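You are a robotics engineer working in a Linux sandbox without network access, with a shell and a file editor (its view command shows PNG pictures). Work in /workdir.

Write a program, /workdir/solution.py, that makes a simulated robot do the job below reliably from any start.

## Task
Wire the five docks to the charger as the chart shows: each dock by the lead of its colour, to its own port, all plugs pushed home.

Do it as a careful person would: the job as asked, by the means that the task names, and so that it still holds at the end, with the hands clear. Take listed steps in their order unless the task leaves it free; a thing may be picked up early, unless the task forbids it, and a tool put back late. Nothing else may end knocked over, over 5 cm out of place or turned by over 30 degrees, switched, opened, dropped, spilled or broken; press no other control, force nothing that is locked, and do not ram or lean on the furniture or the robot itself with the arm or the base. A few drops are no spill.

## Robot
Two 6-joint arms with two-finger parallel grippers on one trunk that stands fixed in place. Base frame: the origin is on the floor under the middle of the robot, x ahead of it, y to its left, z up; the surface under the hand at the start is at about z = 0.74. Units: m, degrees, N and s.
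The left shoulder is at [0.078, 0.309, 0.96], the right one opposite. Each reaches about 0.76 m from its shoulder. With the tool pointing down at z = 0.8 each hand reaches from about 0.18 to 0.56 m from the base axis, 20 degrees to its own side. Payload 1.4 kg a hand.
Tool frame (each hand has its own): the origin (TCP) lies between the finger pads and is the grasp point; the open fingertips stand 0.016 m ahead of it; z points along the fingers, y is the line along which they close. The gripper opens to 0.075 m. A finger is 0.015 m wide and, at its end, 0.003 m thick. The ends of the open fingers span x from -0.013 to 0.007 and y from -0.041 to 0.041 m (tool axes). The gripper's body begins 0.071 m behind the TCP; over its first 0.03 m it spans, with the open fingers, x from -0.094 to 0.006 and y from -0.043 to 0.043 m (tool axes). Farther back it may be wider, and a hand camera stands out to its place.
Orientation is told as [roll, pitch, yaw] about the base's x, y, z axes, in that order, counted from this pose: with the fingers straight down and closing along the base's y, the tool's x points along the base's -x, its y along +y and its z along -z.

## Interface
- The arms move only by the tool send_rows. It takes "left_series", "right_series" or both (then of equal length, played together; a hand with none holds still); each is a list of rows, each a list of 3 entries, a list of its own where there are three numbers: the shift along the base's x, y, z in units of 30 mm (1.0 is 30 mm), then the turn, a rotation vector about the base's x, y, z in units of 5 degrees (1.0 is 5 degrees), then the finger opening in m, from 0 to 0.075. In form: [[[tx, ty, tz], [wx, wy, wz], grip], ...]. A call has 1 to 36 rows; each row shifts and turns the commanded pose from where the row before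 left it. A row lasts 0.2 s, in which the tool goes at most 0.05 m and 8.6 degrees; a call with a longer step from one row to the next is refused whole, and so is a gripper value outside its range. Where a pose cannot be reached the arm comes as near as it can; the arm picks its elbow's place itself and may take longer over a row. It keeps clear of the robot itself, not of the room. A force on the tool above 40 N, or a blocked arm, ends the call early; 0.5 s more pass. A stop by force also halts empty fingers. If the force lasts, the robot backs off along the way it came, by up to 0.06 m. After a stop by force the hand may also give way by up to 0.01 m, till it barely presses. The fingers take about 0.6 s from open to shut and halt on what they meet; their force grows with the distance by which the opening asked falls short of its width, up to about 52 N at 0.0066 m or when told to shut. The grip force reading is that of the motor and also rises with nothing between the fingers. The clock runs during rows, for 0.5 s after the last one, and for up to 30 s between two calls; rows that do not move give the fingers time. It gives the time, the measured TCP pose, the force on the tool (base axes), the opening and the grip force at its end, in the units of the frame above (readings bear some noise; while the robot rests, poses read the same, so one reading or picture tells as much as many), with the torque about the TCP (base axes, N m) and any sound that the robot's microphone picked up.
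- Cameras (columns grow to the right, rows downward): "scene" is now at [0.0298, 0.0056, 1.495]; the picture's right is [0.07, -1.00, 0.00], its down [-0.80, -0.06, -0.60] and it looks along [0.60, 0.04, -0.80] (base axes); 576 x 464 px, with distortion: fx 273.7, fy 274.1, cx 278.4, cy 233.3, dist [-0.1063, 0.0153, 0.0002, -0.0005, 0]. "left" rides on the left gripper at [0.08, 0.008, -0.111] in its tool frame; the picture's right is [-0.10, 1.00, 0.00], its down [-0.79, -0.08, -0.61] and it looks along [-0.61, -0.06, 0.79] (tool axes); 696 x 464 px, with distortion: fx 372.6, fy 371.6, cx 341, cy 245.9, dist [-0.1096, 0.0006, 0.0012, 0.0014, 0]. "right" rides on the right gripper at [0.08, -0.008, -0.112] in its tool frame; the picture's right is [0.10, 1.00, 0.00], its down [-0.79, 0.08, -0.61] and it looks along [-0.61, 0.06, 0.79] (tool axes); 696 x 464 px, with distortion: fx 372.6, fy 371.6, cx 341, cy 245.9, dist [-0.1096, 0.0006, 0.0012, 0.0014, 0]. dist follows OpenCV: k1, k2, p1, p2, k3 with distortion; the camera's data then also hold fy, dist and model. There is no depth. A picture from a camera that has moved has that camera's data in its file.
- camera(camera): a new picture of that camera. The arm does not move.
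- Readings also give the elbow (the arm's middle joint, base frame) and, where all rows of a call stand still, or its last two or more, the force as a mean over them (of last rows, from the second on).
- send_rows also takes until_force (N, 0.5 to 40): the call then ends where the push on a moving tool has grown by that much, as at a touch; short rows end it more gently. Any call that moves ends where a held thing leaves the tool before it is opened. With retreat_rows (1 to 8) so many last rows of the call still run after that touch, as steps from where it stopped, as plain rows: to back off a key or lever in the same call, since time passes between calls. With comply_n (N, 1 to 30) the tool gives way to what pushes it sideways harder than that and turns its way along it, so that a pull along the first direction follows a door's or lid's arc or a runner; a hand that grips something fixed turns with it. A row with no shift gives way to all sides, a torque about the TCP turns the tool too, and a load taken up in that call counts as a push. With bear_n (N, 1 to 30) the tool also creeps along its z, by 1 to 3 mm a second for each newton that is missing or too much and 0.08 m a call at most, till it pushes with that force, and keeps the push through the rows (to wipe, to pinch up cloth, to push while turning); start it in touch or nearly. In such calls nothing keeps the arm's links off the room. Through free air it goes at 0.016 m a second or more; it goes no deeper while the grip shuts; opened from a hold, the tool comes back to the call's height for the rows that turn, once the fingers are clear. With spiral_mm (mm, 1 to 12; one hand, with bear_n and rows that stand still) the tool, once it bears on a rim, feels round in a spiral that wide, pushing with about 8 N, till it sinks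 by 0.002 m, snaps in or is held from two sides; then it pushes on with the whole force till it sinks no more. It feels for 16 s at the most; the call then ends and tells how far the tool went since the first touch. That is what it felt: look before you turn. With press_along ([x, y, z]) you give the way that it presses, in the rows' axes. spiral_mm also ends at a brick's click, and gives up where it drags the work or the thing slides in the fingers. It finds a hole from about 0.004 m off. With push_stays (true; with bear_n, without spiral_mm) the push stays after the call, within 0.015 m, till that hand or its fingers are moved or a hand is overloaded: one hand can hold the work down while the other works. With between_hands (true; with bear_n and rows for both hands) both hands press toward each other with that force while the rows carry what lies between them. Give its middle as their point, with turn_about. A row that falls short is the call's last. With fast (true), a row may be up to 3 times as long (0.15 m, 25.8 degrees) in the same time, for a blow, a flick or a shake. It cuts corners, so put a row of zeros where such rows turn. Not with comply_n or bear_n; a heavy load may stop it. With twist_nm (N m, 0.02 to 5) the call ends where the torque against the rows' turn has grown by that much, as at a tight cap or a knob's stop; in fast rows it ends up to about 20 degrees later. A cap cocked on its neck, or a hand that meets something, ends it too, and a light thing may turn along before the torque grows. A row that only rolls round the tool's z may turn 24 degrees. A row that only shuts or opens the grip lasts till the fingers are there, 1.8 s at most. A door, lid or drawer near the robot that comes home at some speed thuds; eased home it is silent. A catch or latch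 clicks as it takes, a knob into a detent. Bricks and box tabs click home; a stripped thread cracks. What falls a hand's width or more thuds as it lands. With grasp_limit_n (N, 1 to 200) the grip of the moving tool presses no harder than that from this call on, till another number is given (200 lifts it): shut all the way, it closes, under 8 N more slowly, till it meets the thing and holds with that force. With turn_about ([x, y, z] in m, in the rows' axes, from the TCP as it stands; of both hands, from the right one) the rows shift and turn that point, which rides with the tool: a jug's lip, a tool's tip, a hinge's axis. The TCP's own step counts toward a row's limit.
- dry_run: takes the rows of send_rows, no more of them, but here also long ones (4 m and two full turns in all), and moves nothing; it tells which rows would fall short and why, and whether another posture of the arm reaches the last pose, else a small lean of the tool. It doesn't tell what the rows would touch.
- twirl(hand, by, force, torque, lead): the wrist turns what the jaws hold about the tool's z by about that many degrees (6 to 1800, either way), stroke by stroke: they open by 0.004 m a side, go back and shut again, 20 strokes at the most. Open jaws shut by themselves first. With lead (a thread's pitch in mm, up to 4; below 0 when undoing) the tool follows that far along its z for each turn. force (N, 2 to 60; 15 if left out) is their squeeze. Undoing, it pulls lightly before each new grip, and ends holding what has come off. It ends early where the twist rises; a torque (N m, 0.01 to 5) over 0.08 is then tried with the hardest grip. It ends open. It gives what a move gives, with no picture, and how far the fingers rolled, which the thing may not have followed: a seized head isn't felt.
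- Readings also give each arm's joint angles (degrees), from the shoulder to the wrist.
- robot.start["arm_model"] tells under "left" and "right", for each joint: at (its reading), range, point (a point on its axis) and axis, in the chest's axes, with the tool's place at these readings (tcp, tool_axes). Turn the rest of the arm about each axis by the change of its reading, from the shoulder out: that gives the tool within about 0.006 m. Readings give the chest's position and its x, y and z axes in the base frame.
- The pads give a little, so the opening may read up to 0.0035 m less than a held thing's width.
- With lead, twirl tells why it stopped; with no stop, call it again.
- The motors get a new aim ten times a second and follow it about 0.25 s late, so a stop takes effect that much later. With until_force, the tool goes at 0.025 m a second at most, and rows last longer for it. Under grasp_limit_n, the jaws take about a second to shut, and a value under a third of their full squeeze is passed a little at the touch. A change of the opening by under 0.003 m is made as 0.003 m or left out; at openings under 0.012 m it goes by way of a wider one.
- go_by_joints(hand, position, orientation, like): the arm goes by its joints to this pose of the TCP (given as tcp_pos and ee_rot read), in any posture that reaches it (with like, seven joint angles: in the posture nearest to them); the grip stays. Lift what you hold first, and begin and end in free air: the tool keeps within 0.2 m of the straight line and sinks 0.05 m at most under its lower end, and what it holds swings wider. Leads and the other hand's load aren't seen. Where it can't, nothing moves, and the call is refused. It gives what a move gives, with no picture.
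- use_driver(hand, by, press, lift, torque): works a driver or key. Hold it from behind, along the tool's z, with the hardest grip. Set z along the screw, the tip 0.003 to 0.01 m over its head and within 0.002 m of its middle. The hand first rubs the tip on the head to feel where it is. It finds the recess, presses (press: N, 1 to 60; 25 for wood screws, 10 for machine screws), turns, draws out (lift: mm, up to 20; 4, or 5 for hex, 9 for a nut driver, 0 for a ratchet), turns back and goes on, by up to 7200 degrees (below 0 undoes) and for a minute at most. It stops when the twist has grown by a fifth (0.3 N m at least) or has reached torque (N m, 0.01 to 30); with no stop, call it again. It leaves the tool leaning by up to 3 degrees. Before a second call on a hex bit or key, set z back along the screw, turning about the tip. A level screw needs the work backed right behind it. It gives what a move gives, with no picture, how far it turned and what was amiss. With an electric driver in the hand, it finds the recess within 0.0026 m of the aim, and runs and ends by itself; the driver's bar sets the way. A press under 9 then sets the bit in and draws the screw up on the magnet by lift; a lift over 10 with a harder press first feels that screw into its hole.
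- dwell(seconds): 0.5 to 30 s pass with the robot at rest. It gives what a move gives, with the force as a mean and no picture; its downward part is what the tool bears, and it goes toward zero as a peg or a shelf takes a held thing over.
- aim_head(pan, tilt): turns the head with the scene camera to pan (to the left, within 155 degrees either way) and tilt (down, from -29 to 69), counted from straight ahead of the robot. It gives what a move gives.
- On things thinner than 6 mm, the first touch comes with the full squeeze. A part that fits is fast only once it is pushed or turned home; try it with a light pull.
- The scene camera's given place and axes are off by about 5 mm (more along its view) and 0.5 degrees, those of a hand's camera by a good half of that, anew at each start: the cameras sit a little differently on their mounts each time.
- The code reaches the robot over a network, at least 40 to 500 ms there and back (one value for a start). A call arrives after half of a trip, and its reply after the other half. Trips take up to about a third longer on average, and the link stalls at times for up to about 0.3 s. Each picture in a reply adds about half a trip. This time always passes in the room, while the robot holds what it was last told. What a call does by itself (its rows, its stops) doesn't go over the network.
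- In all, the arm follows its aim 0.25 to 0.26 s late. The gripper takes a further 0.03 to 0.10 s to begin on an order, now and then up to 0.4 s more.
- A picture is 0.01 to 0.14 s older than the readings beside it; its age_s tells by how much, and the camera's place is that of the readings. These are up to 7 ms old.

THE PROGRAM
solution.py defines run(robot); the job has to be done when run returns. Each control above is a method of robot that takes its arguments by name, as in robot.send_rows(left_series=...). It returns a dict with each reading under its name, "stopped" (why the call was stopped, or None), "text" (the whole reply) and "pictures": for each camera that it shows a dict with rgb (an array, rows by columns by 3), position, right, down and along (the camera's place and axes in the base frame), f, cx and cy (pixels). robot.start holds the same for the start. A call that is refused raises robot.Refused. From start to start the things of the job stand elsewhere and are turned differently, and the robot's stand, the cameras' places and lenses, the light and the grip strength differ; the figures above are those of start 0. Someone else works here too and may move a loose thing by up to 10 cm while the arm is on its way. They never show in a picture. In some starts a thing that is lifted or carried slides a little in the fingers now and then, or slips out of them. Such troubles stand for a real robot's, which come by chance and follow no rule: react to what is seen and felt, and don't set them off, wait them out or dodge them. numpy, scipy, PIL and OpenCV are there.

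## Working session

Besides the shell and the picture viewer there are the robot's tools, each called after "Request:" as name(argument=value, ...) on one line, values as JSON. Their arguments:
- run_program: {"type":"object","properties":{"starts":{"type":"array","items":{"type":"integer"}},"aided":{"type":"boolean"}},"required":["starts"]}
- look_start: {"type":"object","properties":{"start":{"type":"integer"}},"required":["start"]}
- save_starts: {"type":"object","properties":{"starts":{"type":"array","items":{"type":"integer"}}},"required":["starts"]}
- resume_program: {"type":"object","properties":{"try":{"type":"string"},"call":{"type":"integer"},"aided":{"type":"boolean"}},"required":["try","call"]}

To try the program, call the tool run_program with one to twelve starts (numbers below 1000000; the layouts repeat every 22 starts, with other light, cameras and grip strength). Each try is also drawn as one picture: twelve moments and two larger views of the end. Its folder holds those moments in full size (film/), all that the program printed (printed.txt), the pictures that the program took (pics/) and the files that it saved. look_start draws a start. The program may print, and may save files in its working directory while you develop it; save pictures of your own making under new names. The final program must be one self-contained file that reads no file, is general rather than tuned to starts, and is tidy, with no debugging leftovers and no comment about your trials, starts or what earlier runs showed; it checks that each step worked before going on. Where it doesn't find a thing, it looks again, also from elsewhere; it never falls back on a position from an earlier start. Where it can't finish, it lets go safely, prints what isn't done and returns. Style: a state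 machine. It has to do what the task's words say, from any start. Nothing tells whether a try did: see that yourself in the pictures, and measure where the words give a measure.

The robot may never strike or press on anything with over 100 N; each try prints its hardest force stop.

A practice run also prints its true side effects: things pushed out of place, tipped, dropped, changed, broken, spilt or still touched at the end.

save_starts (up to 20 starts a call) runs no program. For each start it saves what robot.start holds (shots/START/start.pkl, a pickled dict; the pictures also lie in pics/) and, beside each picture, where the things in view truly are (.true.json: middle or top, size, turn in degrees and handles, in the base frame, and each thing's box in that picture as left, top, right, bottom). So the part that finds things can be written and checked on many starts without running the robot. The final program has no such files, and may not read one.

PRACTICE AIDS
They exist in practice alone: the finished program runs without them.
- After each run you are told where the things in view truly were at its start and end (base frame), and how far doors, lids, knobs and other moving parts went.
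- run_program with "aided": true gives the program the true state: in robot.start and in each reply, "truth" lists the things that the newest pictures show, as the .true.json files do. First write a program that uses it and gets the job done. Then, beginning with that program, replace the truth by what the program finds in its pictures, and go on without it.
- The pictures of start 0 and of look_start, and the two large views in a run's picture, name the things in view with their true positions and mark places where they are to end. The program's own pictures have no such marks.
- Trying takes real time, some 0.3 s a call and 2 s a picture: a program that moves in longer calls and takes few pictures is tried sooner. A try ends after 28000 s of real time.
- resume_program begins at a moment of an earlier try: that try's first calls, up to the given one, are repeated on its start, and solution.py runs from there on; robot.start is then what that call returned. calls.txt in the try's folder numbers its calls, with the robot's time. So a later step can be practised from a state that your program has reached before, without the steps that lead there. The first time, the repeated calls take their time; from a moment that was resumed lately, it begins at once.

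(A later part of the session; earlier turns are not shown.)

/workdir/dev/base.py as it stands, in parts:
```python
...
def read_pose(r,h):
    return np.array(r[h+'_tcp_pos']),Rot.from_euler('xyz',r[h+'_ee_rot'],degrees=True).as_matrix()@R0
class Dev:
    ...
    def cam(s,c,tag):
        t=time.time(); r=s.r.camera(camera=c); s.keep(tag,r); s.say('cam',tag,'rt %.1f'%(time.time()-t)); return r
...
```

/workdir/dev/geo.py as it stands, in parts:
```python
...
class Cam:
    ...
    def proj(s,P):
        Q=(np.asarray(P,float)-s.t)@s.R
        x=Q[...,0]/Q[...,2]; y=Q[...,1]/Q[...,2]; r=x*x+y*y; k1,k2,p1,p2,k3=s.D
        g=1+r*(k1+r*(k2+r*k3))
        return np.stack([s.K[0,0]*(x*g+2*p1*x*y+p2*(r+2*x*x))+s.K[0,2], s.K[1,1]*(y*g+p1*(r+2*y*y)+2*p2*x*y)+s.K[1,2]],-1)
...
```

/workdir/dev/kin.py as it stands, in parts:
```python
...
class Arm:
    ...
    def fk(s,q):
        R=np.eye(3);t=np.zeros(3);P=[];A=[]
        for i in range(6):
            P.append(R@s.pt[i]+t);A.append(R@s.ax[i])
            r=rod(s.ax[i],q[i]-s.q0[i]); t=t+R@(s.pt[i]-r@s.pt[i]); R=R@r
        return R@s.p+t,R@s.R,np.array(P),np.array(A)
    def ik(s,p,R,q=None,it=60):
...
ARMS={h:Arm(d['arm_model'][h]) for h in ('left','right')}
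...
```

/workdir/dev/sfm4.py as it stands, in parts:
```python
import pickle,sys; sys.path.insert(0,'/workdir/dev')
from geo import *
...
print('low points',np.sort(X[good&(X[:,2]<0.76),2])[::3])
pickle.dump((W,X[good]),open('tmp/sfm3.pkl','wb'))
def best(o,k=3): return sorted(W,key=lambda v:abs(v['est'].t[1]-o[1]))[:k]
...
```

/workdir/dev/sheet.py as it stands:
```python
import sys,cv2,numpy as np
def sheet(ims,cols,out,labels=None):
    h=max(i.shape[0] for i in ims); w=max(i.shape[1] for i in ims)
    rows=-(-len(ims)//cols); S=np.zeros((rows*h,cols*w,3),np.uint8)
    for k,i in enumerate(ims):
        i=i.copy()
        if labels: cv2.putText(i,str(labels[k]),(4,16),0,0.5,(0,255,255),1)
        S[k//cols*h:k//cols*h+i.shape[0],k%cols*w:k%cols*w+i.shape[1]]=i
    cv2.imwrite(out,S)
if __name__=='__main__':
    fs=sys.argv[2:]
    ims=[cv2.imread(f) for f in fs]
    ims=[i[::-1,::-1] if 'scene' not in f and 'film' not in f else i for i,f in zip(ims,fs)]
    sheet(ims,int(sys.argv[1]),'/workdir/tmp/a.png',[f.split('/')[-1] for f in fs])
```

View /workdir/tmp/a.png

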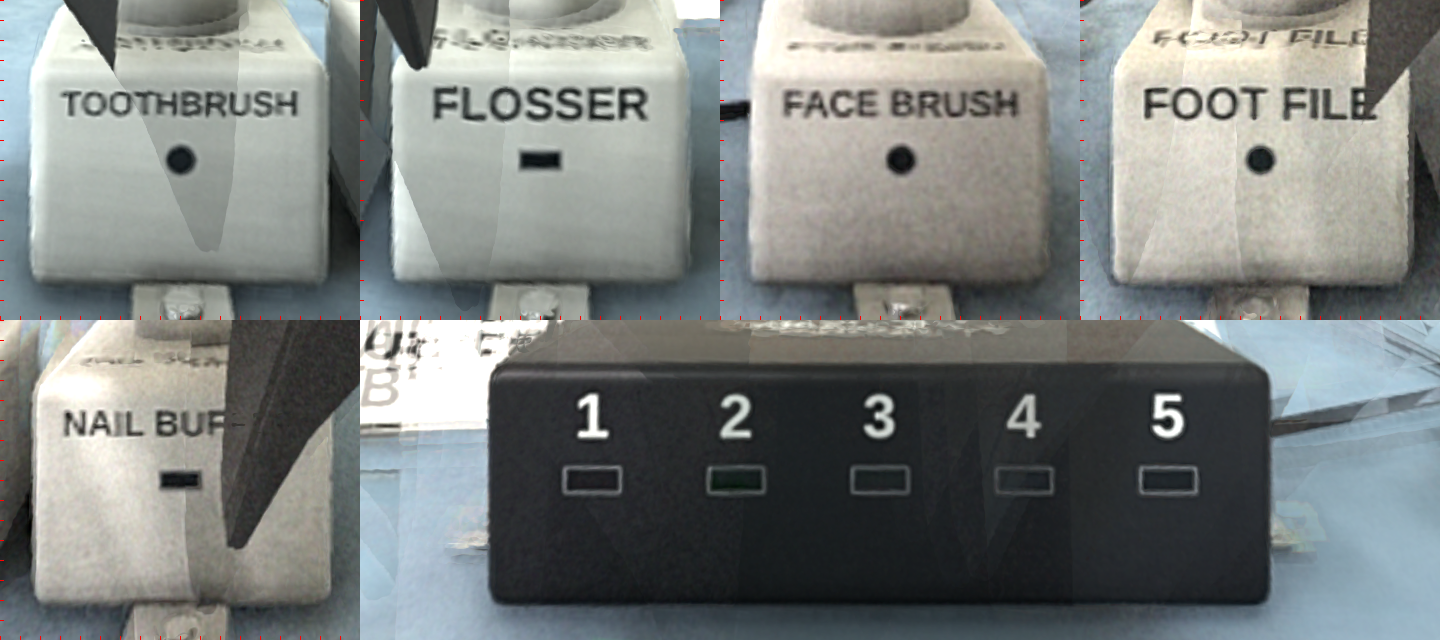

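```bash
cd /workdir; cat > dev/a6.py <<'EOF'
import pickle,sys,json; sys.path.insert(0,'/workdir/dev')
from geo import *
W,X=pickle.load(open('tmp/sfm3.pkl','rb'))
T={t['name']:t for t in json.load(open('shots/0/pics/000_scene.true.json'))['things']}
def rect(cam,img,o,a,b,hw,hh,res=0.0002):
    u,w=np.meshgrid(np.arange(-hw,hw,res),np.arange(-hh,hh,res))
    uv=cam.proj(np.array(o)+u[...,None]*a+w[...,None]*b).astype(np.float32)
    return cv2.remap(img,uv[...,0],uv[...,1],cv2.INTER_CUBIC)
ims=[]
for n in ['blue flat plug','pink flat plug','red flat plug','blue small plug','green small plug','pink small plug']:
    t=T[n]; c=np.array(t['centre']); c[2]=0.7455; a=np.radians(t['yaw']); ax=np.array([-np.sin(a),np.cos(a),0]); sd=np.array([np.cos(a),np.sin(a),0])
    vs=[v for v in W if (abs(v['est'].proj(c)-[348,180])<[300,150]).all() and c[0]-v['est'].t[0]>0.03]
    vs.sort(key=lambda v:abs(v['est'].t[1]-c[1])+0.5*(c[0]-v['est'].t[0]))
    for v in vs[:2]:
        d=c-v['est'].t; d/=np.linalg.norm(d); b=np.cross(d,ax); b/=np.linalg.norm(b)
        im=rect(v['est'],v['p']['rgb'],c,ax,b,0.03,0.015,0.000125)[:,:,::-1].copy()
        for k in range(0,480,8): im[:(8 if k%40 else 16),k]=(0,0,0)
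        cv2.drawMarker(im,(240,120),(255,255,255)); cv2.putText(im,'%s el %.0f'%(n,np.degrees(np.arcsin(-d[2]))),(4,230),0,.5,(0,0,0))
        ims.append(im)
from sheet import sheet
sheet(ims,3,'tmp/a.png')
EOF
python3 dev/a6.py
```

```text
(no output)
```

View /workdir/tmp/a.png

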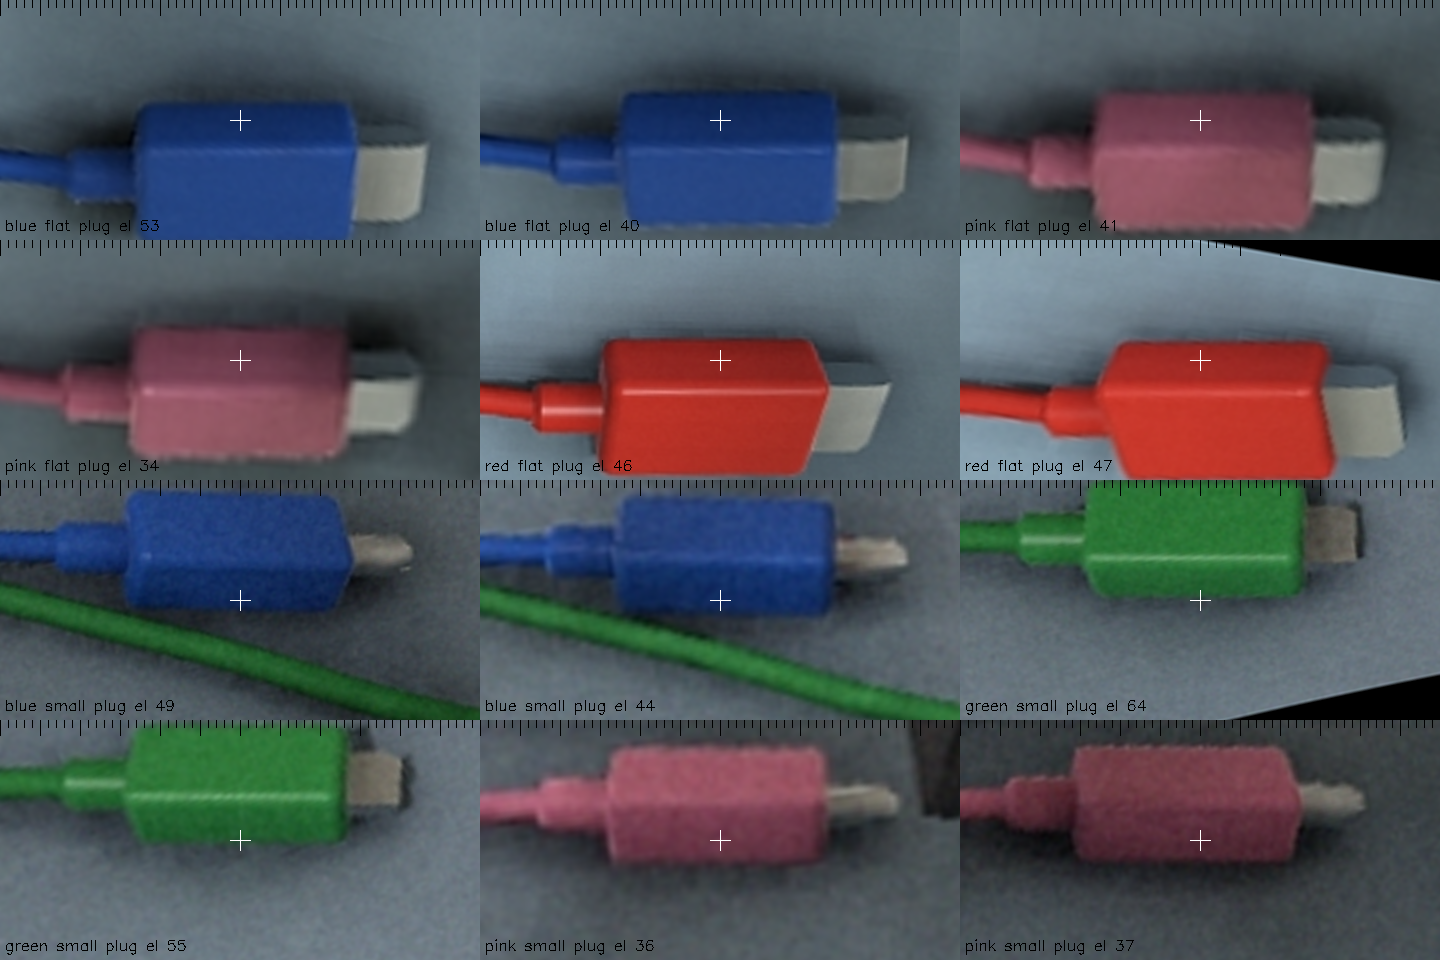

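```bash
cd /workdir; cat > dev/sfm5.py <<'EOF'
import pickle,sys; sys.path.insert(0,'/workdir/dev')
from geo import *
from kin import *
from base import read_pose
W,X=pickle.load(open('tmp/sfm3.pkl','rb'))
W=[v for v in W if v['nobs']>50]
for v in W:
    v['est'].t=v['est'].t-[0.007,0,0]
    a=ARMS[v['c']]; p,R=read_pose(v['r'],v['c']); v['q'],_=a.ik(p,R,it=200)
    p,R,_,_=a.fk(v['q']); v['mR']=R.T@v['cam'].R; v['mt']=R.T@(v['cam'].t-p)
    v['qc'],_=a.ik(*v['r']['cmd'][v['c']],it=200)
pickle.dump(W,open('tmp/sfm5.pkl','wb'))
for h in('left','right'):
  U=[v for v in W if v['c']==h]
  print(h,'mount',np.mean([v['mt'] for v in U],0),np.std([v['mt'] for v in U],0))
  for use in (0,1):
    def res(y):
        o=[]
        for v in U:
            p,R,_,_=ARMS[h].fk(v['q']+y[:6]+use*y[12:18]*(v['qc']-v['q']))
            Rc=R@Rot.from_rotvec(y[6:9]).as_matrix()@v['mR']; tc=p+R@(v['mt']+y[9:12])
            o+=list(np.r_[Rot.from_matrix(v['est'].R@Rc.T).as_rotvec(degrees=True)/0.15,(v['est'].t-tc)*1e3])
        return np.r_[o,y/np.r_[[0.03]*3,[0.06]*3,[0.005]*3,[0.002]*3,[1]*6]]
    r=least_squares(res,np.zeros(18),loss='soft_l1'); y=r.x
    e=r.fun[:-18].reshape(-1,6)*[.15,.15,.15,1,1,1]
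    print(np.degrees(y[:9]).round(2).tolist(),(y[9:12]*1e3).round(1),y[12:].round(2),'rms',np.sqrt((e**2).mean(0)).round(2))
  print(e.round(2)[::2])
EOF
python3 dev/sfm5.py
```

```text
left mount [ 0.0802  0.0083 -0.1112] [0.0001 0.0002 0.0001]
[-0.13, 0.45, 0.47, -0.71, -0.12, -1.03, -0.53, -0.91, -0.0] [ 1.6  0.4 -0.1] [0. 0. 0. 0. 0. 0.] rms [0.19 0.07 0.13 0.45 0.58 0.65]
[-0.07, 0.42, 0.57, -0.77, -0.05, -1.07, -0.51, -0.89, 0.0] [ 1.3  0.1 -0.1] [-0.49 -0.09 -0.04 -0.01 -0.22  0.03] rms [0.11 0.08 0.07 0.38 0.46 0.36]
[[-0.28 -0.03  0.1  -0.51 -0.72  0.19]
 [-0.02 -0.13  0.11  0.68 -0.43  0.14]
 [ 0.01  0.03  0.05  0.74 -0.12 -0.19]
 [ 0.02 -0.16  0.06 -0.41  0.24  0.37]
 [-0.02 -0.15  0.07 -0.1  -0.05 -0.19]
 [ 0.01  0.04 -0.02  0.12  0.22 -0.13]
 [ 0.15 -0.03 -0.06 -0.54 -0.02  0.55]
 [-0.02 -0.06  0.13  0.4  -0.27  0.19]
 [ 0.22  0.08  0.02  0.1   0.94  0.26]
 [ 0.05 -0.1  -0.03  0.26  0.27 -0.64]
 [-0.07  0.08 -0.04 -0.04 -0.12 -0.37]
 [ 0.16  0.11 -0.01  0.45  1.11 -0.76]]
right mount [ 0.0793 -0.0087 -0.1119] [0.0002 0.0002 0.0002]
[-0.6, 1.82, -1.13, 5.4, -0.54, 3.71, 0.09, -0.52, 0.02] [-17.6   0.2  11.4] [0. 0. 0. 0. 0. 0.] rms [0.16 0.09 0.13 1.21 3.04 1.95]
[-0.53, 1.77, -1.02, 5.38, -0.51, 3.69, 0.08, -0.59, 0.01] [-18.2   0.4  11.5] [-0.41  0.   -0.08 -0.01 -0.18 -0.02] rms [0.14 0.08 0.05 1.17 3.02 2.04]
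[[ 0.25 -0.01  0.04  2.78  5.37 -0.54]
 [ 0.02 -0.18 -0.08  2.04  4.03  5.44]
 [-0.03  0.04  0.01  0.63 -1.05  0.16]
 [ 0.09 -0.17 -0.04  0.33  5.05  1.61]
 [-0.06 -0.02 -0.09 -0.89 -3.28 -0.29]
 [ 0.14 -0.05 -0.03  0.2   1.53  1.19]
 [ 0.06 -0.01  0.05 -0.16  2.13 -2.2 ]
 [-0.02  0.04 -0.01 -1.16 -3.47 -0.49]
 [-0.15  0.15 -0.04 -0.85 -4.73  0.9 ]
 [-0.06 -0.09  0.07  1.64  1.22 -2.09]]
```

```bash
cd /workdir; cat > dev/sfm6.py <<'EOF'
import pickle,sys; sys.path.insert(0,'/workdir/dev')
from geo import *
from kin import *
from base import read_pose
np.set_printoptions(precision=1,suppress=True,linewidth=200)
W=pickle.load(open('tmp/sfm5.pkl','rb'))
for h in('left','right'):
  for v in [v for v in W if v['c']==h][::1 if h=='right' else 3]:
    p,R,P,A=ARMS[h].fk(v['q']); Rt=v['est'].R@v['mR'].T; pt=v['est'].t-Rt@v['mt']
    w=Rot.from_matrix(Rt@R.T).as_rotvec(degrees=True)
    print(h,np.degrees(v['q']),'dp',(pt-p)*1e3,'dp tool',R.T@(pt-p)*1e3,'w',w,'w456',np.linalg.solve(A[3:].T,w))
EOF
python3 dev/sfm6.py
```

```text
left [-19.4  10.8 132.5   8.3  82.3 -14.1] dp [-2.4  1.1 -1.9] dp tool [2.9 1.3 0.5] w [ 0.6 -0.8 -0.5] w456 [-0.8  0.  -0.6]
left [-11.2   8.7 134.7  12.9  77.3 -25.5] dp [-0.8  2.9 -2. ] dp tool [2.3 2.6 1.1] w [ 0.6 -1.  -0.5] w456 [-1.   0.2 -0.6]
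left [  2.1   6.1 131.   18.6  88.3  -2.9] dp [-1.5  2.7 -2.4] dp tool [2.5 2.6 1.4] w [ 0.7 -0.9 -0.6] w456 [-0.8  0.4 -0.8]
left [ 12.4  11.7 125.5  16.3  94.2   9.7] dp [-1.6  2.8 -2.4] dp tool [2.6 2.8 1.3] w [ 0.8 -0.8 -0.6] w456 [-0.7  0.6 -1. ]
left [ 19.2  21.8 111.5  22.5  92.3   4.9] dp [-1.1  3.2 -2.5] dp tool [2.7 2.8 1.5] w [ 0.9 -1.  -0.7] w456 [-0.7  0.8 -1.1]
left [ 25.8  31.1 106.5   9.5  97.7  11.7] dp [-1.3  2.7 -3.2] dp tool [3.3 2.4 1.7] w [ 1.  -0.9 -0.7] w456 [-0.5  0.7 -1.4]
left [ 36.3  35.5  93.7  25.6 114.6  40.3] dp [-1.2  3.  -5.4] dp tool [3.6 3.1 4.1] w [ 1.2 -0.4 -0.6] w456 [-0.1  0.8 -1.2]
left [ 40.5  47.8  77.3  38.9 108.1  44.7] dp [-1.2  3.1 -5.7] dp tool [3.  3.1 4.9] w [ 1.2 -0.5 -0.7] w456 [ 0.   1.  -1.1]
right [-39.   15.1 124.6  15.   67.7 -39.3] dp [  9.1  19.9 -11.1] dp tool [-3.1 19.1 15.1] w [ 6.3  4.2 -3.5] w456 [ 5.5 -0.5  4.4]
right [-26.2  23.4 115.1  20.3  74.9 -34.5] dp [ 3.5 13.1 -9. ] dp tool [-1.4 12.2 10.6] w [ 4.7  5.1 -4. ] w456 [ 5.4 -0.4  4.6]
right [-20.7  24.7 114.6  19.3  81.7 -19.5] dp [ 3.6 11.  -8.9] dp tool [ 0.1 10.9  9.7] w [ 4.   4.9 -4. ] w456 [ 5.4 -0.3  4.5]
right [-21.1  13.6 124.4  22.   76.7 -33.1] dp [  3.   12.3 -10.2] dp tool [-1.4 11.3 11.6] w [ 3.9  5.3 -4. ] w456 [ 5.4 -0.3  4.4]
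right [-18.   13.1 131.7  10.8  76.  -28.3] dp [  2.5   9.2 -11.7] dp tool [ 1.4  8.4 12.5] w [ 3.8  5.6 -3.9] w456 [ 5.4 -0.1  4.5]
right [-12.7  12.2 127.6  16.1  76.8 -25.4] dp [  1.4   7.4 -11.4] dp tool [ 2.3  6.5 11.7] w [ 3.3  5.8 -3.9] w456 [ 5.4 -0.2  4.4]
right [ -5.8  12.3 130.8  11.4  90.1   1.1] dp [  2.9   4.2 -11.4] dp tool [ 2.8  4.4 11.3] w [ 2.6  5.1 -3.9] w456 [ 5.4 -0.2  4.4]
right [ -2.2   8.2 140.6   1.1  89.8  -0.3] dp [  2.9   2.1 -13.6] dp tool [ 4.3  2.2 13.2] w [ 2.4  5.4 -3.9] w456 [5.5 0.  4.5]
right [ -0.4  10.9 130.7   4.7  81.6 -13.1] dp [  1.3   1.2 -13.9] dp tool [ 6.6  0.9 12.3] w [ 2.3  6.1 -3.7] w456 [5.5 0.2 4.4]
right [  5.5   8.9 130.5  10.7  86.5  -5.9] dp [  1.4  -0.8 -14.2] dp tool [ 6.1 -1.1 12.9] w [ 1.5  5.9 -3.7] w456 [5.4 0.1 4.3]
right [ 13.1   9.  133.3  13.9  97.2  17. ] dp [  3.6  -4.7 -11.4] dp tool [ 1.1 -4.4 12. ] w [ 0.6  5.3 -3.9] w456 [ 5.6 -0.   4.3]
right [ 17.7   8.9 133.8   6.1 101.   17.3] dp [  3.9  -6.4 -15.6] dp tool [ 5.  -6.2 15.4] w [ 0.6  5.3 -3.6] w456 [5.6 0.  4.3]
right [ 23.7  21.1 116.8  13.1 107.3  29. ] dp [  5.5  -9.7 -16. ] dp tool [ 2.9 -8.7 17.2] w [-0.1  4.9 -3.5] w456 [5.7 0.1 4.1]
right [ 27.7  21.4 119.9   7.2 108.4  29.3] dp [  6.9 -11.2 -15.3] dp tool [  2.3 -10.6  17. ] w [-0.4  4.8 -3.4] w456 [5.7 0.2 4.1]
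right [ 27.6  21.6 112.4  13.7 101.9  18.6] dp [  5.2 -11.5 -15.8] dp tool [  5.5 -12.   15.3] w [-0.6  5.2 -3.7] w456 [5.8 0.4 4.2]
right [ 32.   29.  111.6   8.2 108.9  27.9] dp [  7.1 -13.1 -16.8] dp tool [  3.9 -12.9  17.9] w [-0.8  4.8 -3.3] w456 [5.9 0.1 4. ]
right [ 33.3  28.8 102.   24.5 101.   21.5] dp [  5.2 -13.9 -15.2] dp tool [  4.4 -14.4  15. ] w [-1.7  5.1 -3.9] w456 [6.  0.4 4.2]
right [ 35.4  38.2  91.8  25.1 107.8  34.6] dp [  7.7 -15.2 -15.1] dp tool [  0.2 -14.9  17.2] w [-1.6  4.6 -3.7] w456 [6.  0.3 4.1]
right [ 41.6  43.8  82.1  28.3 117.3  45.7] dp [ 10.8 -17.4 -16.9] dp tool [ -1.  -15.6  21.4] w [-1.8  4.  -3.4] w456 [6.  0.3 4.1]
right [ 43.1  49.8  68.6  32.9 106.1  28.3] dp [  7.3 -14.9 -18.3] dp tool [  6.  -16.2  17.6] w [-2.3  4.7 -3.2] w456 [6.  0.2 3.7]
```

```bash
cd /workdir; cat > dev/sfm7.py <<'EOF'
import pickle,sys; sys.path.insert(0,'/workdir/dev')
from geo import *
from kin import *
from base import read_pose
W=pickle.load(open('tmp/sfm5.pkl','rb'))
def grav(a,q):
    p,R,P,A=a.fk(q)
    ms=[(1.5,(P[1]+P[2])/2,1),(1.0,(P[2]+P[3])/2,2),(0.45,(P[3]+P[4])/2,3),(0.4,P[5],4),(0.7,P[5]+R[:,2]*0.06,5)]
    return np.array([sum(np.cross(c-P[j],[0,0,-9.81*m])@A[j] for m,c,k in ms if k>=j) for j in range(6)])
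for h in('left','right'):
  U=[v for v in W if v['c']==h]
  for v in U: v['g']=grav(ARMS[h],v['q'])
  for use in (0,1):
    def res(y):
        o=[]
        for v in U:
            p,R,_,_=ARMS[h].fk(v['q']+y[:6]+y[12:18]*(v['qc']-v['q'])+use*y[21:27]*v['g'])
            Rc=R@Rot.from_rotvec(y[6:9]).as_matrix()@v['mR']; tc=p+R@(v['mt']+y[9:12])+y[18:21]
            o+=list(np.r_[Rot.from_matrix(v['est'].R@Rc.T).as_rotvec(degrees=True)/0.1,(v['est'].t-tc)*2e3])
        return np.r_[o,y/np.r_[[0.03]*3,[0.06]*3,[0.005]*3,[0.002]*3,[1]*6,[0.02]*3,[0.005]*6]]
    r=least_squares(res,np.zeros(27),loss='soft_l1'); y=r.x
    e=r.fun[:-27].reshape(-1,6)*[.1,.1,.1,.5,.5,.5]
    print(h,'dq',np.degrees(y[:6]).round(2).tolist(),'mount',np.degrees(y[6:9]).round(2),(y[9:12]*1e3).round(1),'lash',y[12:18].round(2),'base',(y[18:21]*1e3).round(1),'flex',(y[21:]*1e3).round(1),'rms',np.sqrt((e**2).mean(0)).round(2))
    if not use:
      d=pickle.load(open('shots/0/start.pkl','rb')); p0,R0_=read_pose(d,h); q,_=ARMS[h].ik(p0,R0_); print('at start',(ARMS[h].fk(q+y[:6])[0]+y[18:21]-p0)*1e3)
EOF
python3 dev/sfm7.py
```

```text
left dq [-0.02, 0.43, 0.94, -1.14, -0.06, -1.05] mount [-0.54 -0.9  -0.03] [4.2 1.  1.4] lash [-0.48 -0.09 -0.04  0.   -0.22  0.  ] base [ 2.7 -0.9  4.1] flex [0. 0. 0. 0. 0. 0.] rms [0.11 0.08 0.07 0.31 0.29 0.31]
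at start [ 3.4908  0.2201 -2.0064]
left dq [-0.04, -0.76, 0.49, -0.59, 0.2, -1.06] mount [-0.27 -0.82 -0.03] [4.6 1.2 1.3] lash [-0.5  -0.09 -0.03 -0.02 -0.22 -0.  ] base [ 3.2 -1.6  0.2] flex [-0.   1.2  0.6  5.6  0.4  0. ] rms [0.11 0.05 0.07 0.2  0.25 0.22]
right dq [-0.02, 0.56, 1.24, 4.41, -0.55, 4.2] mount [ 0.31 -0.69 -0.06] [-0.1  3.2  0.9] lash [-0.56 -0.03 -0.09  0.   -0.18 -0.08] base [28.6 -5.3 -0.6] flex [0. 0. 0. 0. 0. 0.] rms [0.14 0.08 0.04 0.41 0.36 0.93]
at start [ 5.867  -6.7123 -3.0048]
right dq [-0.1, -0.91, -0.17, 5.08, -0.3, 4.13] mount [-0.   -0.6  -0.04] [-0.1  2.1  1.3] lash [-0.6  -0.1  -0.03 -0.05 -0.16 -0.07] base [28.3 -3.3 -4.8] flex [ 0.   1.7  3.4  7.8 -0.3  0. ] rms [0.1  0.08 0.04 0.25 0.27 0.57]
```

```bash
cd /workdir; cat > dev/x_base.py <<'EOF'
import time, pickle
import numpy as np, cv2
from scipy.spatial.transform import Rotation as Rot
np.set_printoptions(precision=4,suppress=True,linewidth=200)
R0=np.diag([-1.,1.,-1.])
def say(*a): print(*a,file=open('say.txt','a'))
def tool_R(yaw,pitch,roll=0):
    return Rot.from_euler('xyz',[roll,-pitch,yaw],degrees=True).as_matrix()@R0
def read_pose(r,h):
    return np.array(r[h+'_tcp_pos']),Rot.from_euler('xyz',r[h+'_ee_rot'],degrees=True).as_matrix()@R0
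def rod(a,t):
    K=np.array([[0,-a[2],a[1]],[a[2],0,-a[0]],[-a[1],a[0],0]])
    return np.eye(3)+np.sin(t)*K+(1-np.cos(t))*K@K
class Kin:
    def __init__(s,m,chest):
        idx=[0,1,3,4,5,6]
        s.q0=np.radians(np.array(m['at'])[idx]); s.rng=np.radians(np.array(m['range'])[idx])
        s.pt=np.array(m['point'])[idx]+chest; s.ax=np.array(m['axis'])[idx]; s.ax/=np.linalg.norm(s.ax,axis=1)[:,None]
        s.p=np.array(m['tcp'])+chest; s.R=Rot.from_matrix(np.array(m['tool_axes']).T).as_matrix()
    def fk(s,q):
        R=np.eye(3);t=np.zeros(3);P=[];A=[]
        for i in range(6):
            P.append(R@s.pt[i]+t);A.append(R@s.ax[i])
            r=rod(s.ax[i],q[i]-s.q0[i]); t=t+R@(s.pt[i]-r@s.pt[i]); R=R@r
        return R@s.p+t,R@s.R,np.array(P),np.array(A)
    def ik(s,p,R,q,it=60):
        q=q.copy()
        for _ in range(it):
            pp,RR,P,A=s.fk(q)
            e=np.r_[p-pp,0.2*Rot.from_matrix(R@RR.T).as_rotvec()]
            if np.linalg.norm(e)<2e-6: break
            J=np.vstack([np.cross(A,pp-P).T,0.2*A.T])
            d=np.linalg.solve(J.T@J+1e-5*np.eye(6),J.T@e)
            d*=min(1,0.4/np.abs(d).max())
            q=np.clip(q+d,s.rng[:,0],s.rng[:,1])
        return q,np.linalg.norm(e)
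CAL={'left':([-0.02,0.43,0.94,-1.14,-0.06,-1.05],[2.7,-0.9,4.1]),'right':([-0.02,0.56,1.24,4.41,-0.55,4.2],[28.6,-5.3,-0.6])}
KP=np.array([80,80,80,40,10,10.])
LOG=[]
class Hand:
    def __init__(s,robot,h):
        s.robot=robot; s.h=h; st=robot.start
        s.k=Kin(st['arm_model'][h],np.array([0,0,0.96]))
        s.dq=np.radians(CAL[h][0]); s.base=np.array(CAL[h][1])/1e3
        s.q=s.k.q0; s.take(st); s.cmd=read_pose(st,h); s.qc=s.q.copy(); s.g=st[h+'_width']
        s.band=np.radians([[-0.35,-1.25,-1.3,-1.1,-0.7,-0.45],[0.35,0.8,0.6,0.85,0.7,0.45]])
        s.goal=s.pose()
    def take(s,r):
        s.r=r; s.q,_=s.k.ik(*read_pose(r,s.h),s.q)
    def pose(s):
        p,R,_,_=s.k.fk(s.q+s.dq); return p+s.base,R
    def inv(s,p,R,q):
        q,e=s.k.ik(p-s.base,R,q+s.dq); assert e<1e-3,('unreachable',p,np.degrees(q)); return q-s.dq
    def send(s,qs,g,hold,tag,**kw):
        rows=[]
        for q in qs:
            p,R,_,_=s.k.fk(q); d=p-s.cmd[0]; w=Rot.from_matrix(R@s.cmd[1].T).as_rotvec(degrees=True)
            n=int(max(1,np.ceil(np.linalg.norm(d)/0.048),np.ceil(np.linalg.norm(w)/8.4)))
            rows+=[[list(d/0.03/n),list(w/5/n),g]]*n; s.cmd=(p,R); s.qc=q
        rows+=[[[0,0,0],[0,0,0],g]]*hold; s.g=g
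        for i in range(0,len(rows),36):
            r=s.robot.send_rows(**{s.h+'_series':rows[i:i+36]},**kw)
        s.take(r); LOG.append((tag,s.h,s.qc.copy(),s.q.copy(),dict(r)))
        if r['stopped']: say('STOP',r['stopped'])
        extra=[k for k in r if k not in s.robot.start and k not in('truth',) and 'joints allow' not in k]
        if extra: say('EXTRA',{k:r[k] for k in extra})
        return r
    def go(s,p,R=None,g=None,step=0.025,turn=6,hold=2,tag='go',force=None,learn=True,quiet=False):
        p=np.array(p,float); R=s.goal[1] if R is None else R; g=s.g if g is None else g
        p0,Q=s.pose(); w=Rot.from_matrix(R@Q.T).as_rotvec()
        n=int(max(1,np.ceil(np.linalg.norm(p-p0)/step),np.ceil(np.degrees(np.linalg.norm(w))/turn)))
        q=s.q; qs=[]; mid=s.band.mean(0); half=(s.band[1]-s.band[0])/2; lead=np.clip((s.qc-s.q-mid)/half,-1,1); q00=q
        for k in range(1,n+1):
            qn=s.inv(p0+(p-p0)*k/n,Rot.from_rotvec(w*k/n).as_matrix()@Q,q)
            dq=qn-q; lead=np.where(abs(dq)>np.radians(0.06)/n,np.sign(dq),0.0); q=qn
            ff=mid+lead*half
            if force is not None:
                pp,_,P,A=s.k.fk(q); ff=ff+np.cross(A,force[1]-s.base-P)@force[0]/KP
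            qs.append(q+ff)
        r=s.send(qs,g,hold,tag); s.goal=(p,R)
        moved=(s.q-q00)*lead>np.radians(0.5)
        if learn and force is None and hold>=2:
            for j in np.nonzero(moved)[0]:
                i=int(lead[j]>0); s.band[i,j]+=0.3*((s.qc-s.q)[j]-s.band[i,j])
        pp,RR=s.pose()
        if not quiet: say(tag,s.h,p,'err',((pp-p)*1e3).round(1),Rot.from_matrix(RR@R.T).as_rotvec(degrees=True).round(1),'F',r[s.h+'_contact_force'],'w',r[s.h+'_width'],r[s.h+'_grip_force'])
        return r
    def grip(s,g,hold=4):
        r=s.send([],g,hold,'grip'); say('grip',r[s.h+'_width'],r[s.h+'_grip_force']); return r
def cam(robot,c,tag):
    r=robot.camera(camera=c); LOG.append((tag,c,None,None,dict(r))); return r
def truth(robot,name):
    r=cam(robot,'scene','truth')
    t=[t for t in r['truth'] if t['name']==name]
    if t: say('  truth',name,t[0]['centre'],t[0]['yaw'],t[0]['tilt'],t[0]['foot_top_z'])
    return t[0] if t else None
def tr(r,name):
    t=[t for t in r['truth'] if t['name']==name]
    if t: say('  truth',name,t[0]['centre'],t[0]['yaw'],t[0]['tilt'],t[0]['foot_top_z'])
    return t[0] if t else None
EOF
cat > dev/x1.py <<'EOF'
UP=np.array([0,0,1.])
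def tcp_for(c,yaw,pitch):
    R=tool_R(yaw,pitch); off=np.array([-0.001,0,0.0095])
    return np.array(c)-R@off,R
def pick(robot,H,name,yaw_off,pitch):
    t=truth(robot,name); yaw=t['yaw']+90+yaw_off
    c=np.array(t['centre']); c[2]=0.7455
    p,R=tcp_for(c,yaw,pitch)
    H.go(p+UP*0.07,R,g=0.034); cam(robot,H.h,'hover')
    H.go(p+UP*0.015,step=0.015); H.go(p+UP*0.015); cam(robot,H.h,'low')
    H.go(p,step=0.008); cam(robot,H.h,'down')
    H.grip(0.0); tr(cam(robot,H.h,'closed'),name)
    H.go(p+UP*0.03,step=0.01); tr(cam(robot,H.h,'lifted'),name)
def run(robot):
    L=Hand(robot,'left'); H=Hand(robot,'right')
    try:
        L.go([0.25,0.5,1.0],tool_R(0,0))
        name='yellow small plug'
        H.go([0.32,-0.26,0.9],tool_R(-90,0))
        pick(robot,H,name,0,0)
        p,R=tcp_for([0.39,-0.39,0.7455],0,0)
        H.go(p+UP*0.03,R,step=0.015); truth(robot,name)
        H.go(p,step=0.008); H.grip(0.03); H.go(p+UP*0.06); 
        H.go([0.35,-0.39,0.83],tool_R(0,38))
        pick(robot,H,name,0,38); truth(robot,name)
        S=np.array([0.488,-0.39,0.772])
        for d in (0.03,0.02,0.02,0.01):
            p,R=tcp_for(S-[0.023+d,0,0],0,38); H.go(p,R,step=0.01); tr(cam(robot,'right','pre'),name)
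        L.go([0.3,0.1,0.95],tool_R(-60,20)); L.go([0.38,-0.08,0.80],tool_R(-85,40)); cam(robot,'left','side')
    finally:
        pickle.dump(LOG,open('log.pkl','wb'))
EOF
cat dev/x_base.py dev/x1.py > solution.py
```

```text
(no output)
```

Request:
run_program(starts=[0], aided=true)

```text
start 0: the program ran to its end; ended at 68 s after 44 calls; force stops 0; side effects: charge yellow lead b is still touched; picture: runs/007_start0/film.png
truly, at the start (base frame, m): blue lead middle [0.449, -0.026, 0.743]; blue flat plug middle [0.45, 0.218, 0.745], turned -1.0 degrees; blue small plug middle [0.456, -0.27, 0.746], turned -178.0 degrees; green lead middle [0.451, -0.186, 0.744]; green flat plug middle [0.519, 0.048, 0.746], turned -17.0 degrees; green small plug middle [0.393, -0.422, 0.745], turned 166.0 degrees; pink lead middle [0.514, -0.037, 0.742]; pink flat plug middle [0.516, 0.209, 0.745], turned 0.0 degrees; pink small plug middle [0.511, -0.283, 0.745], turned 180.0 degrees; yellow lead middle [0.332, -0.012, 0.742]; yellow flat plug middle [0.344, 0.234, 0.745], turned -3.0 degrees; yellow small plug middle [0.32, -0.258, 0.745], turned 177.0 degrees; red lead middle [0.389, -0.079, 0.742]; red flat plug middle [0.402, 0.167, 0.745], turned -3.0 degrees; red small plug middle [0.377, -0.323, 0.745], turned 177.0 degrees; cordless toothbrush middle [0.533, 0.38, 0.883], turned -90.0 degrees
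truly, at the end (base frame, m): blue lead middle [0.449, -0.026, 0.743]; blue small plug middle [0.455, -0.271, 0.746], turned -177.0 degrees; green lead middle [0.452, -0.189, 0.744]; green small plug middle [0.394, -0.427, 0.745], turned 165.0 degrees; pink lead middle [0.514, -0.037, 0.742]; pink small plug middle [0.511, -0.283, 0.745], turned 180.0 degrees; yellow lead middle [0.345, -0.212, 0.748]; yellow flat plug middle [0.329, 0.029, 0.745], turned -3.0 degrees; yellow small plug middle [0.457, -0.392, 0.778], turned -90.0 degrees; red lead middle [0.389, -0.079, 0.742]; red flat plug middle [0.402, 0.167, 0.745], turned -3.0 degrees; red small plug middle [0.377, -0.323, 0.745], turned 177.0 degrees; cordless foot file middle [0.533, -0.39, 0.86], turned -90.0 degrees; cordless nail buffer middle [0.533, -0.48, 0.861], turned -90.0 degrees; cordless face brush middle [0.613, -0.25, 0.865], turned -90.0 degrees; charging chart middle [0.779, 0.055, 0.873], turned -85.0 degrees
```

```bash
cd /workdir; cat runs/007_start0/say.txt | cut -c1-150; ls runs/007_start0/pics/*.png | xargs -n1 basename | tr '\n' ' '; tail -3 runs/007_start0/calls.txt
```

```text
EXTRA {'left_mean force': [-4.49, -4.01, -3.38], 'right_mean force': [0.27, 0.03, -0.28]}
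go left [0.25 0.5  1.  ] err [-0.5 -0.4  1.9] [ 0.  -0.2  0.4] F [-3.7, -4.4, -3.7] w 0.075 0.2
EXTRA {'left_mean force': [-4.01, -4.37, -3.4], 'right_mean force': [4.94, 1.34, 1.19]}
go right [ 0.32 -0.26  0.9 ] err [ 2.9 -0.1  1.7] [-0.4 -0.8  0.3] F [5.4, 1.8, 1.4] w 0.075 0.2
  truth yellow small plug [0.32, -0.258, 0.745] 177.0 90 [0.74, 0.751]
EXTRA {'left_mean force': [-3.74, -4.37, -3.6], 'right_mean force': [0.41, -1.89, 2.48]}
go right [ 0.3201 -0.257   0.825 ] err [-0.8  0.5 -0.5] [-0.   0.1  0.2] F [0.0, -2.4, 3.0] w 0.0342 0.1
EXTRA {'left_mean force': [-3.53, -4.15, -3.24], 'right_mean force': [0.42, -0.19, 3.08]}
go right [ 0.3201 -0.257   0.77  ] err [-0.4 -0.5 -0.3] [-0.2 -0.1 -0.1] F [1.2, -0.1, 2.1] w 0.0342 0.0
EXTRA {'left_mean force': [-3.49, -3.89, -3.05], 'right_mean force': [-4.89, -0.48, 1.3]}
go right [ 0.3201 -0.257   0.77  ] err [2.8 0.2 1.7] [-0.  -0.2  0. ] F [-4.4, -0.3, 2.3] w 0.0342 0.1
EXTRA {'left_mean force': [-3.38, -3.92, -2.87], 'right_mean force': [0.19, -0.09, 3.51]}
go right [ 0.3201 -0.257   0.755 ] err [ 0.2 -0.5  0.1] [-0.  -0.3 -0.1] F [0.9, -0.1, 2.8] w 0.0342 0.1
EXTRA {'left_mean force': [-3.37, -3.71, -3.07], 'right_mean force': [0.51, -0.4, 4.31]}
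grip 0.0122 51.7
  truth yellow small plug [0.321, -0.258, 0.746] 177.0 90 [0.74, 0.751]
EXTRA {'left_mean force': [-2.91, -4.03, -2.77], 'right_mean force': [-0.26, 0.18, -4.36]}
go right [ 0.3201 -0.257   0.785 ] err [ 2.6 -1.   2.8] [-0.  -0.7 -0.1] F [-0.2, 0.4, -3.8] w 0.012 51.8
  truth yellow small plug [0.322, -0.258, 0.777] 177.0 90 [0.772, 0.783]
EXTRA {'left_mean force': [-2.91, -3.76, -2.38], 'right_mean force': [-6.35, 2.8, 1.12]}
go right [ 0.389 -0.39   0.785] err [ 1.3 -1.2  1.7] [-0.2 -0.4 -0.5] F [-6.3, 3.0, 1.7] w 0.012 51.9
  truth yellow small plug [0.39, -0.39, 0.779] -91.0 91 [0.773, 0.785]
EXTRA {'left_mean force': [-2.79, -3.15, -2.58], 'right_mean force': [-0.02, -0.14, 3.5]}
go right [ 0.389 -0.39   0.755] err [1.  2.4 1.6] [ 0.3 -0.4  0.1] F [-0.6, 0.6, 3.9] w 0.012 51.8
EXTRA {'left_mean force': [-2.7, -3.18, -2.34], 'right_mean force': [-0.65, 0.08, 3.2]}
grip 0.03 0.0
EXTRA {'left_mean force': [-2.86, -3.21, -2.11], 'right_mean force': [-0.24, 0.69, -2.89]}
go right [ 0.389 -0.39   0.815] err [ 0.4 -0.7  1.1] [-0.1  0.  -0.1] F [0.7, 0.7, -3.6] w 0.03 0.0
EXTRA {'left_mean force': [-2.32, -2.91, -1.93], 'right_mean force': [4.9, -0.28, -0.79]}
go right [ 0.35 -0.39  0.83] err [ 1.9 -0.8  2.5] [-0.1 -0.1  0. ] F [5.1, -0.3, -0.3] w 0.03 0.1
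  truth yellow small plug [0.392, -0.389, 0.75] -109.0 95 [0.742, 0.758]
EXTRA {'left_mean force': [-2.75, -3.08, -1.63], 'right_mean force': [-5.54, -0.14, 1.38]}
go right [ 0.3857 -0.3868  0.8224] err [ 0.3  0.2 -1.5] [0.1 0.2 0.1] F [-5.7, -0.2, 0.7] w 0.034 0.1
EXTRA {'left_mean force': [-2.35, -2.92, -2.13], 'right_mean force': [0.69, -0.52, 3.65]}
go right [ 0.3857 -0.3868  0.7674] err [-2.1 -0.4 -1.4] [ 0.1  0.6 -0.2] F [0.5, -0.6, 3.9] w 0.034 0.0
EXTRA {'left_mean force': [-2.09, -2.41, -1.5], 'right_mean force': [1.16, -1.66, -3.04]}
go right [ 0.3857 -0.3868  0.7674] err [2.1 0.3 1.9] [-0.  -0.4  0.2] F [0.8, -2.3, -3.9] w 0.034 0.0
EXTRA {'left_mean force': [-2.46, -2.2, -1.42], 'right_mean force': [-1.21, 0.74, 7.08]}
go right [ 0.3857 -0.3868  0.7524] err [-3.3 -0.9  0.7] [ 0.1  0.5 -0.3] F [-0.9, 0.7, 7.1] w 0.034 0.1
EXTRA {'left_mean force': [-2.31, -2.6, -1.62], 'right_mean force': [-1.22, 0.54, 7.67]}
grip 0.0122 51.9
  truth yellow small plug [0.392, -0.39, 0.75] -109.0 96 [0.742, 0.758]
EXTRA {'left_mean force': [-1.9, -2.45, -1.61], 'right_mean force': [-0.53, -1.1, -4.97]}
go right [ 0.3857 -0.3868  0.7824] err [2.5 0.2 2. ] [-0.  -0.5  0.2] F [-1.6, -0.1, -4.9] w 0.0122 51.8
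  truth yellow small plug [0.395, -0.391, 0.78] -109.0 96 [0.772, 0.788]
  truth yellow small plug [0.395, -0.391, 0.78] -109.0 96 [0.772, 0.788]
EXTRA {'left_mean force': [-2.0, -2.54, -1.25], 'right_mean force': [-4.6, 3.03, 2.39]}
go right [ 0.4284 -0.39    0.7789] err [ 0.2  0.5 -0.1] [ 0.1  0.  -0.2] F [-4.4, 4.1, 2.2] w 0.0122 52.2
  truth yellow small plug [0.436, -0.389, 0.776] -90.0 96 [0.769, 0.784]
EXTRA {'left_mean force': [-1.87, -2.4, -1.46], 'right_mean force': [-5.38, 0.45, 2.09]}
go right [ 0.4384 -0.39    0.7789] err [ 0.8 -0.2  0.5] [-0.2  0.2 -0.1] F [-5.5, 0.8, 1.8] w 0.0122 52.2
  truth yellow small plug [0.446, -0.392, 0.777] -90.0 95 [0.77, 0.785]
EXTRA {'left_mean force': [-1.77, -2.11, -1.24], 'right_mean force': [1.97, -0.15, 1.48]}
go right [ 0.4384 -0.39    0.7789] err [ 1.  -1.6  0.8] [-0.3 -0.3 -0.3] F [2.7, -0.8, 0.6] w 0.0122 51.5
  truth yellow small plug [0.447, -0.392, 0.777] -90.0 96 [0.769, 0.785]
EXTRA {'left_mean force': [-2.18, -2.17, -0.98], 'right_mean force': [-5.58, 0.45, 2.13]}
go right [ 0.4484 -0.39    0.7789] err [ 1.2 -0.3  0.6] [ 0. -0.  0.] F [-5.5, 0.1, 2.4] w 0.0122 52.1
  truth yellow small plug [0.457, -0.392, 0.778] -90.0 96 [0.77, 0.785]
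EXTRA {'left_mean force': [-3.8, 2.98, -2.25], 'right_mean force': [-5.31, 0.25, 2.2]}
go left [0.3  0.1  0.95] err [ 2.9 -1.9  0.7] [-0.1 -0.4  0. ] F [-3.3, 3.5, -1.3] w 0.075 0.0
EXTRA {'left_mean force': [-4.74, 5.45, 1.59], 'right_mean force': [-4.44, 0.26, 1.96]}
go left [ 0.38 -0.08  0.8 ] err [ 3.4 -1.4  2.3] [-0.5 -0.7  0.3] F [-5.1, 6.2, 1.2] w 0.075 0.1
000_left.png 000_right.png 000_scene.png 004_scene.png 006_right.png 010_right.png 012_right.png 014_right.png 017_right.png 020_scene.png 026_scene.png 028_right.png 032_right.png 034_right.png 036_right.png 039_right.png 040_scene.png 042_right.png 044_right.png 047_right.png 049_right.png 053_left.png 42 63.8 s send_rows
43 67.1 s send_rows
44 67.5 s camera
```

```bash
cd /workdir/runs/007_start0/pics; python3 - <<'EOF'
import sys; sys.path.insert(0,'/workdir/dev')
from sheet import *
fs=['012_right','017_right','028_right','034_right','042_right','049_right']
ims=[cv2.resize(cv2.imread(f+'.png')[::-1,::-1][130:380,240:490],None,fx=2,fy=2,interpolation=cv2.INTER_CUBIC) for f in fs]
ims.append(cv2.resize(cv2.imread('053_left.png')[::-1,::-1][80:330,230:480],None,fx=2,fy=2,interpolation=cv2.INTER_CUBIC))
ims.append(cv2.resize(cv2.imread('026_scene.png')[150:400,250:500],None,fx=2,fy=2,interpolation=cv2.INTER_CUBIC))
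ims.append(cv2.resize(cv2.imread('040_scene.png')[150:400,250:500],None,fx=2,fy=2,interpolation=cv2.INTER_CUBIC))
sheet(ims,3,'/workdir/tmp/a.png',fs+['side','s','s'])
EOF
```

```text
(no output)
```

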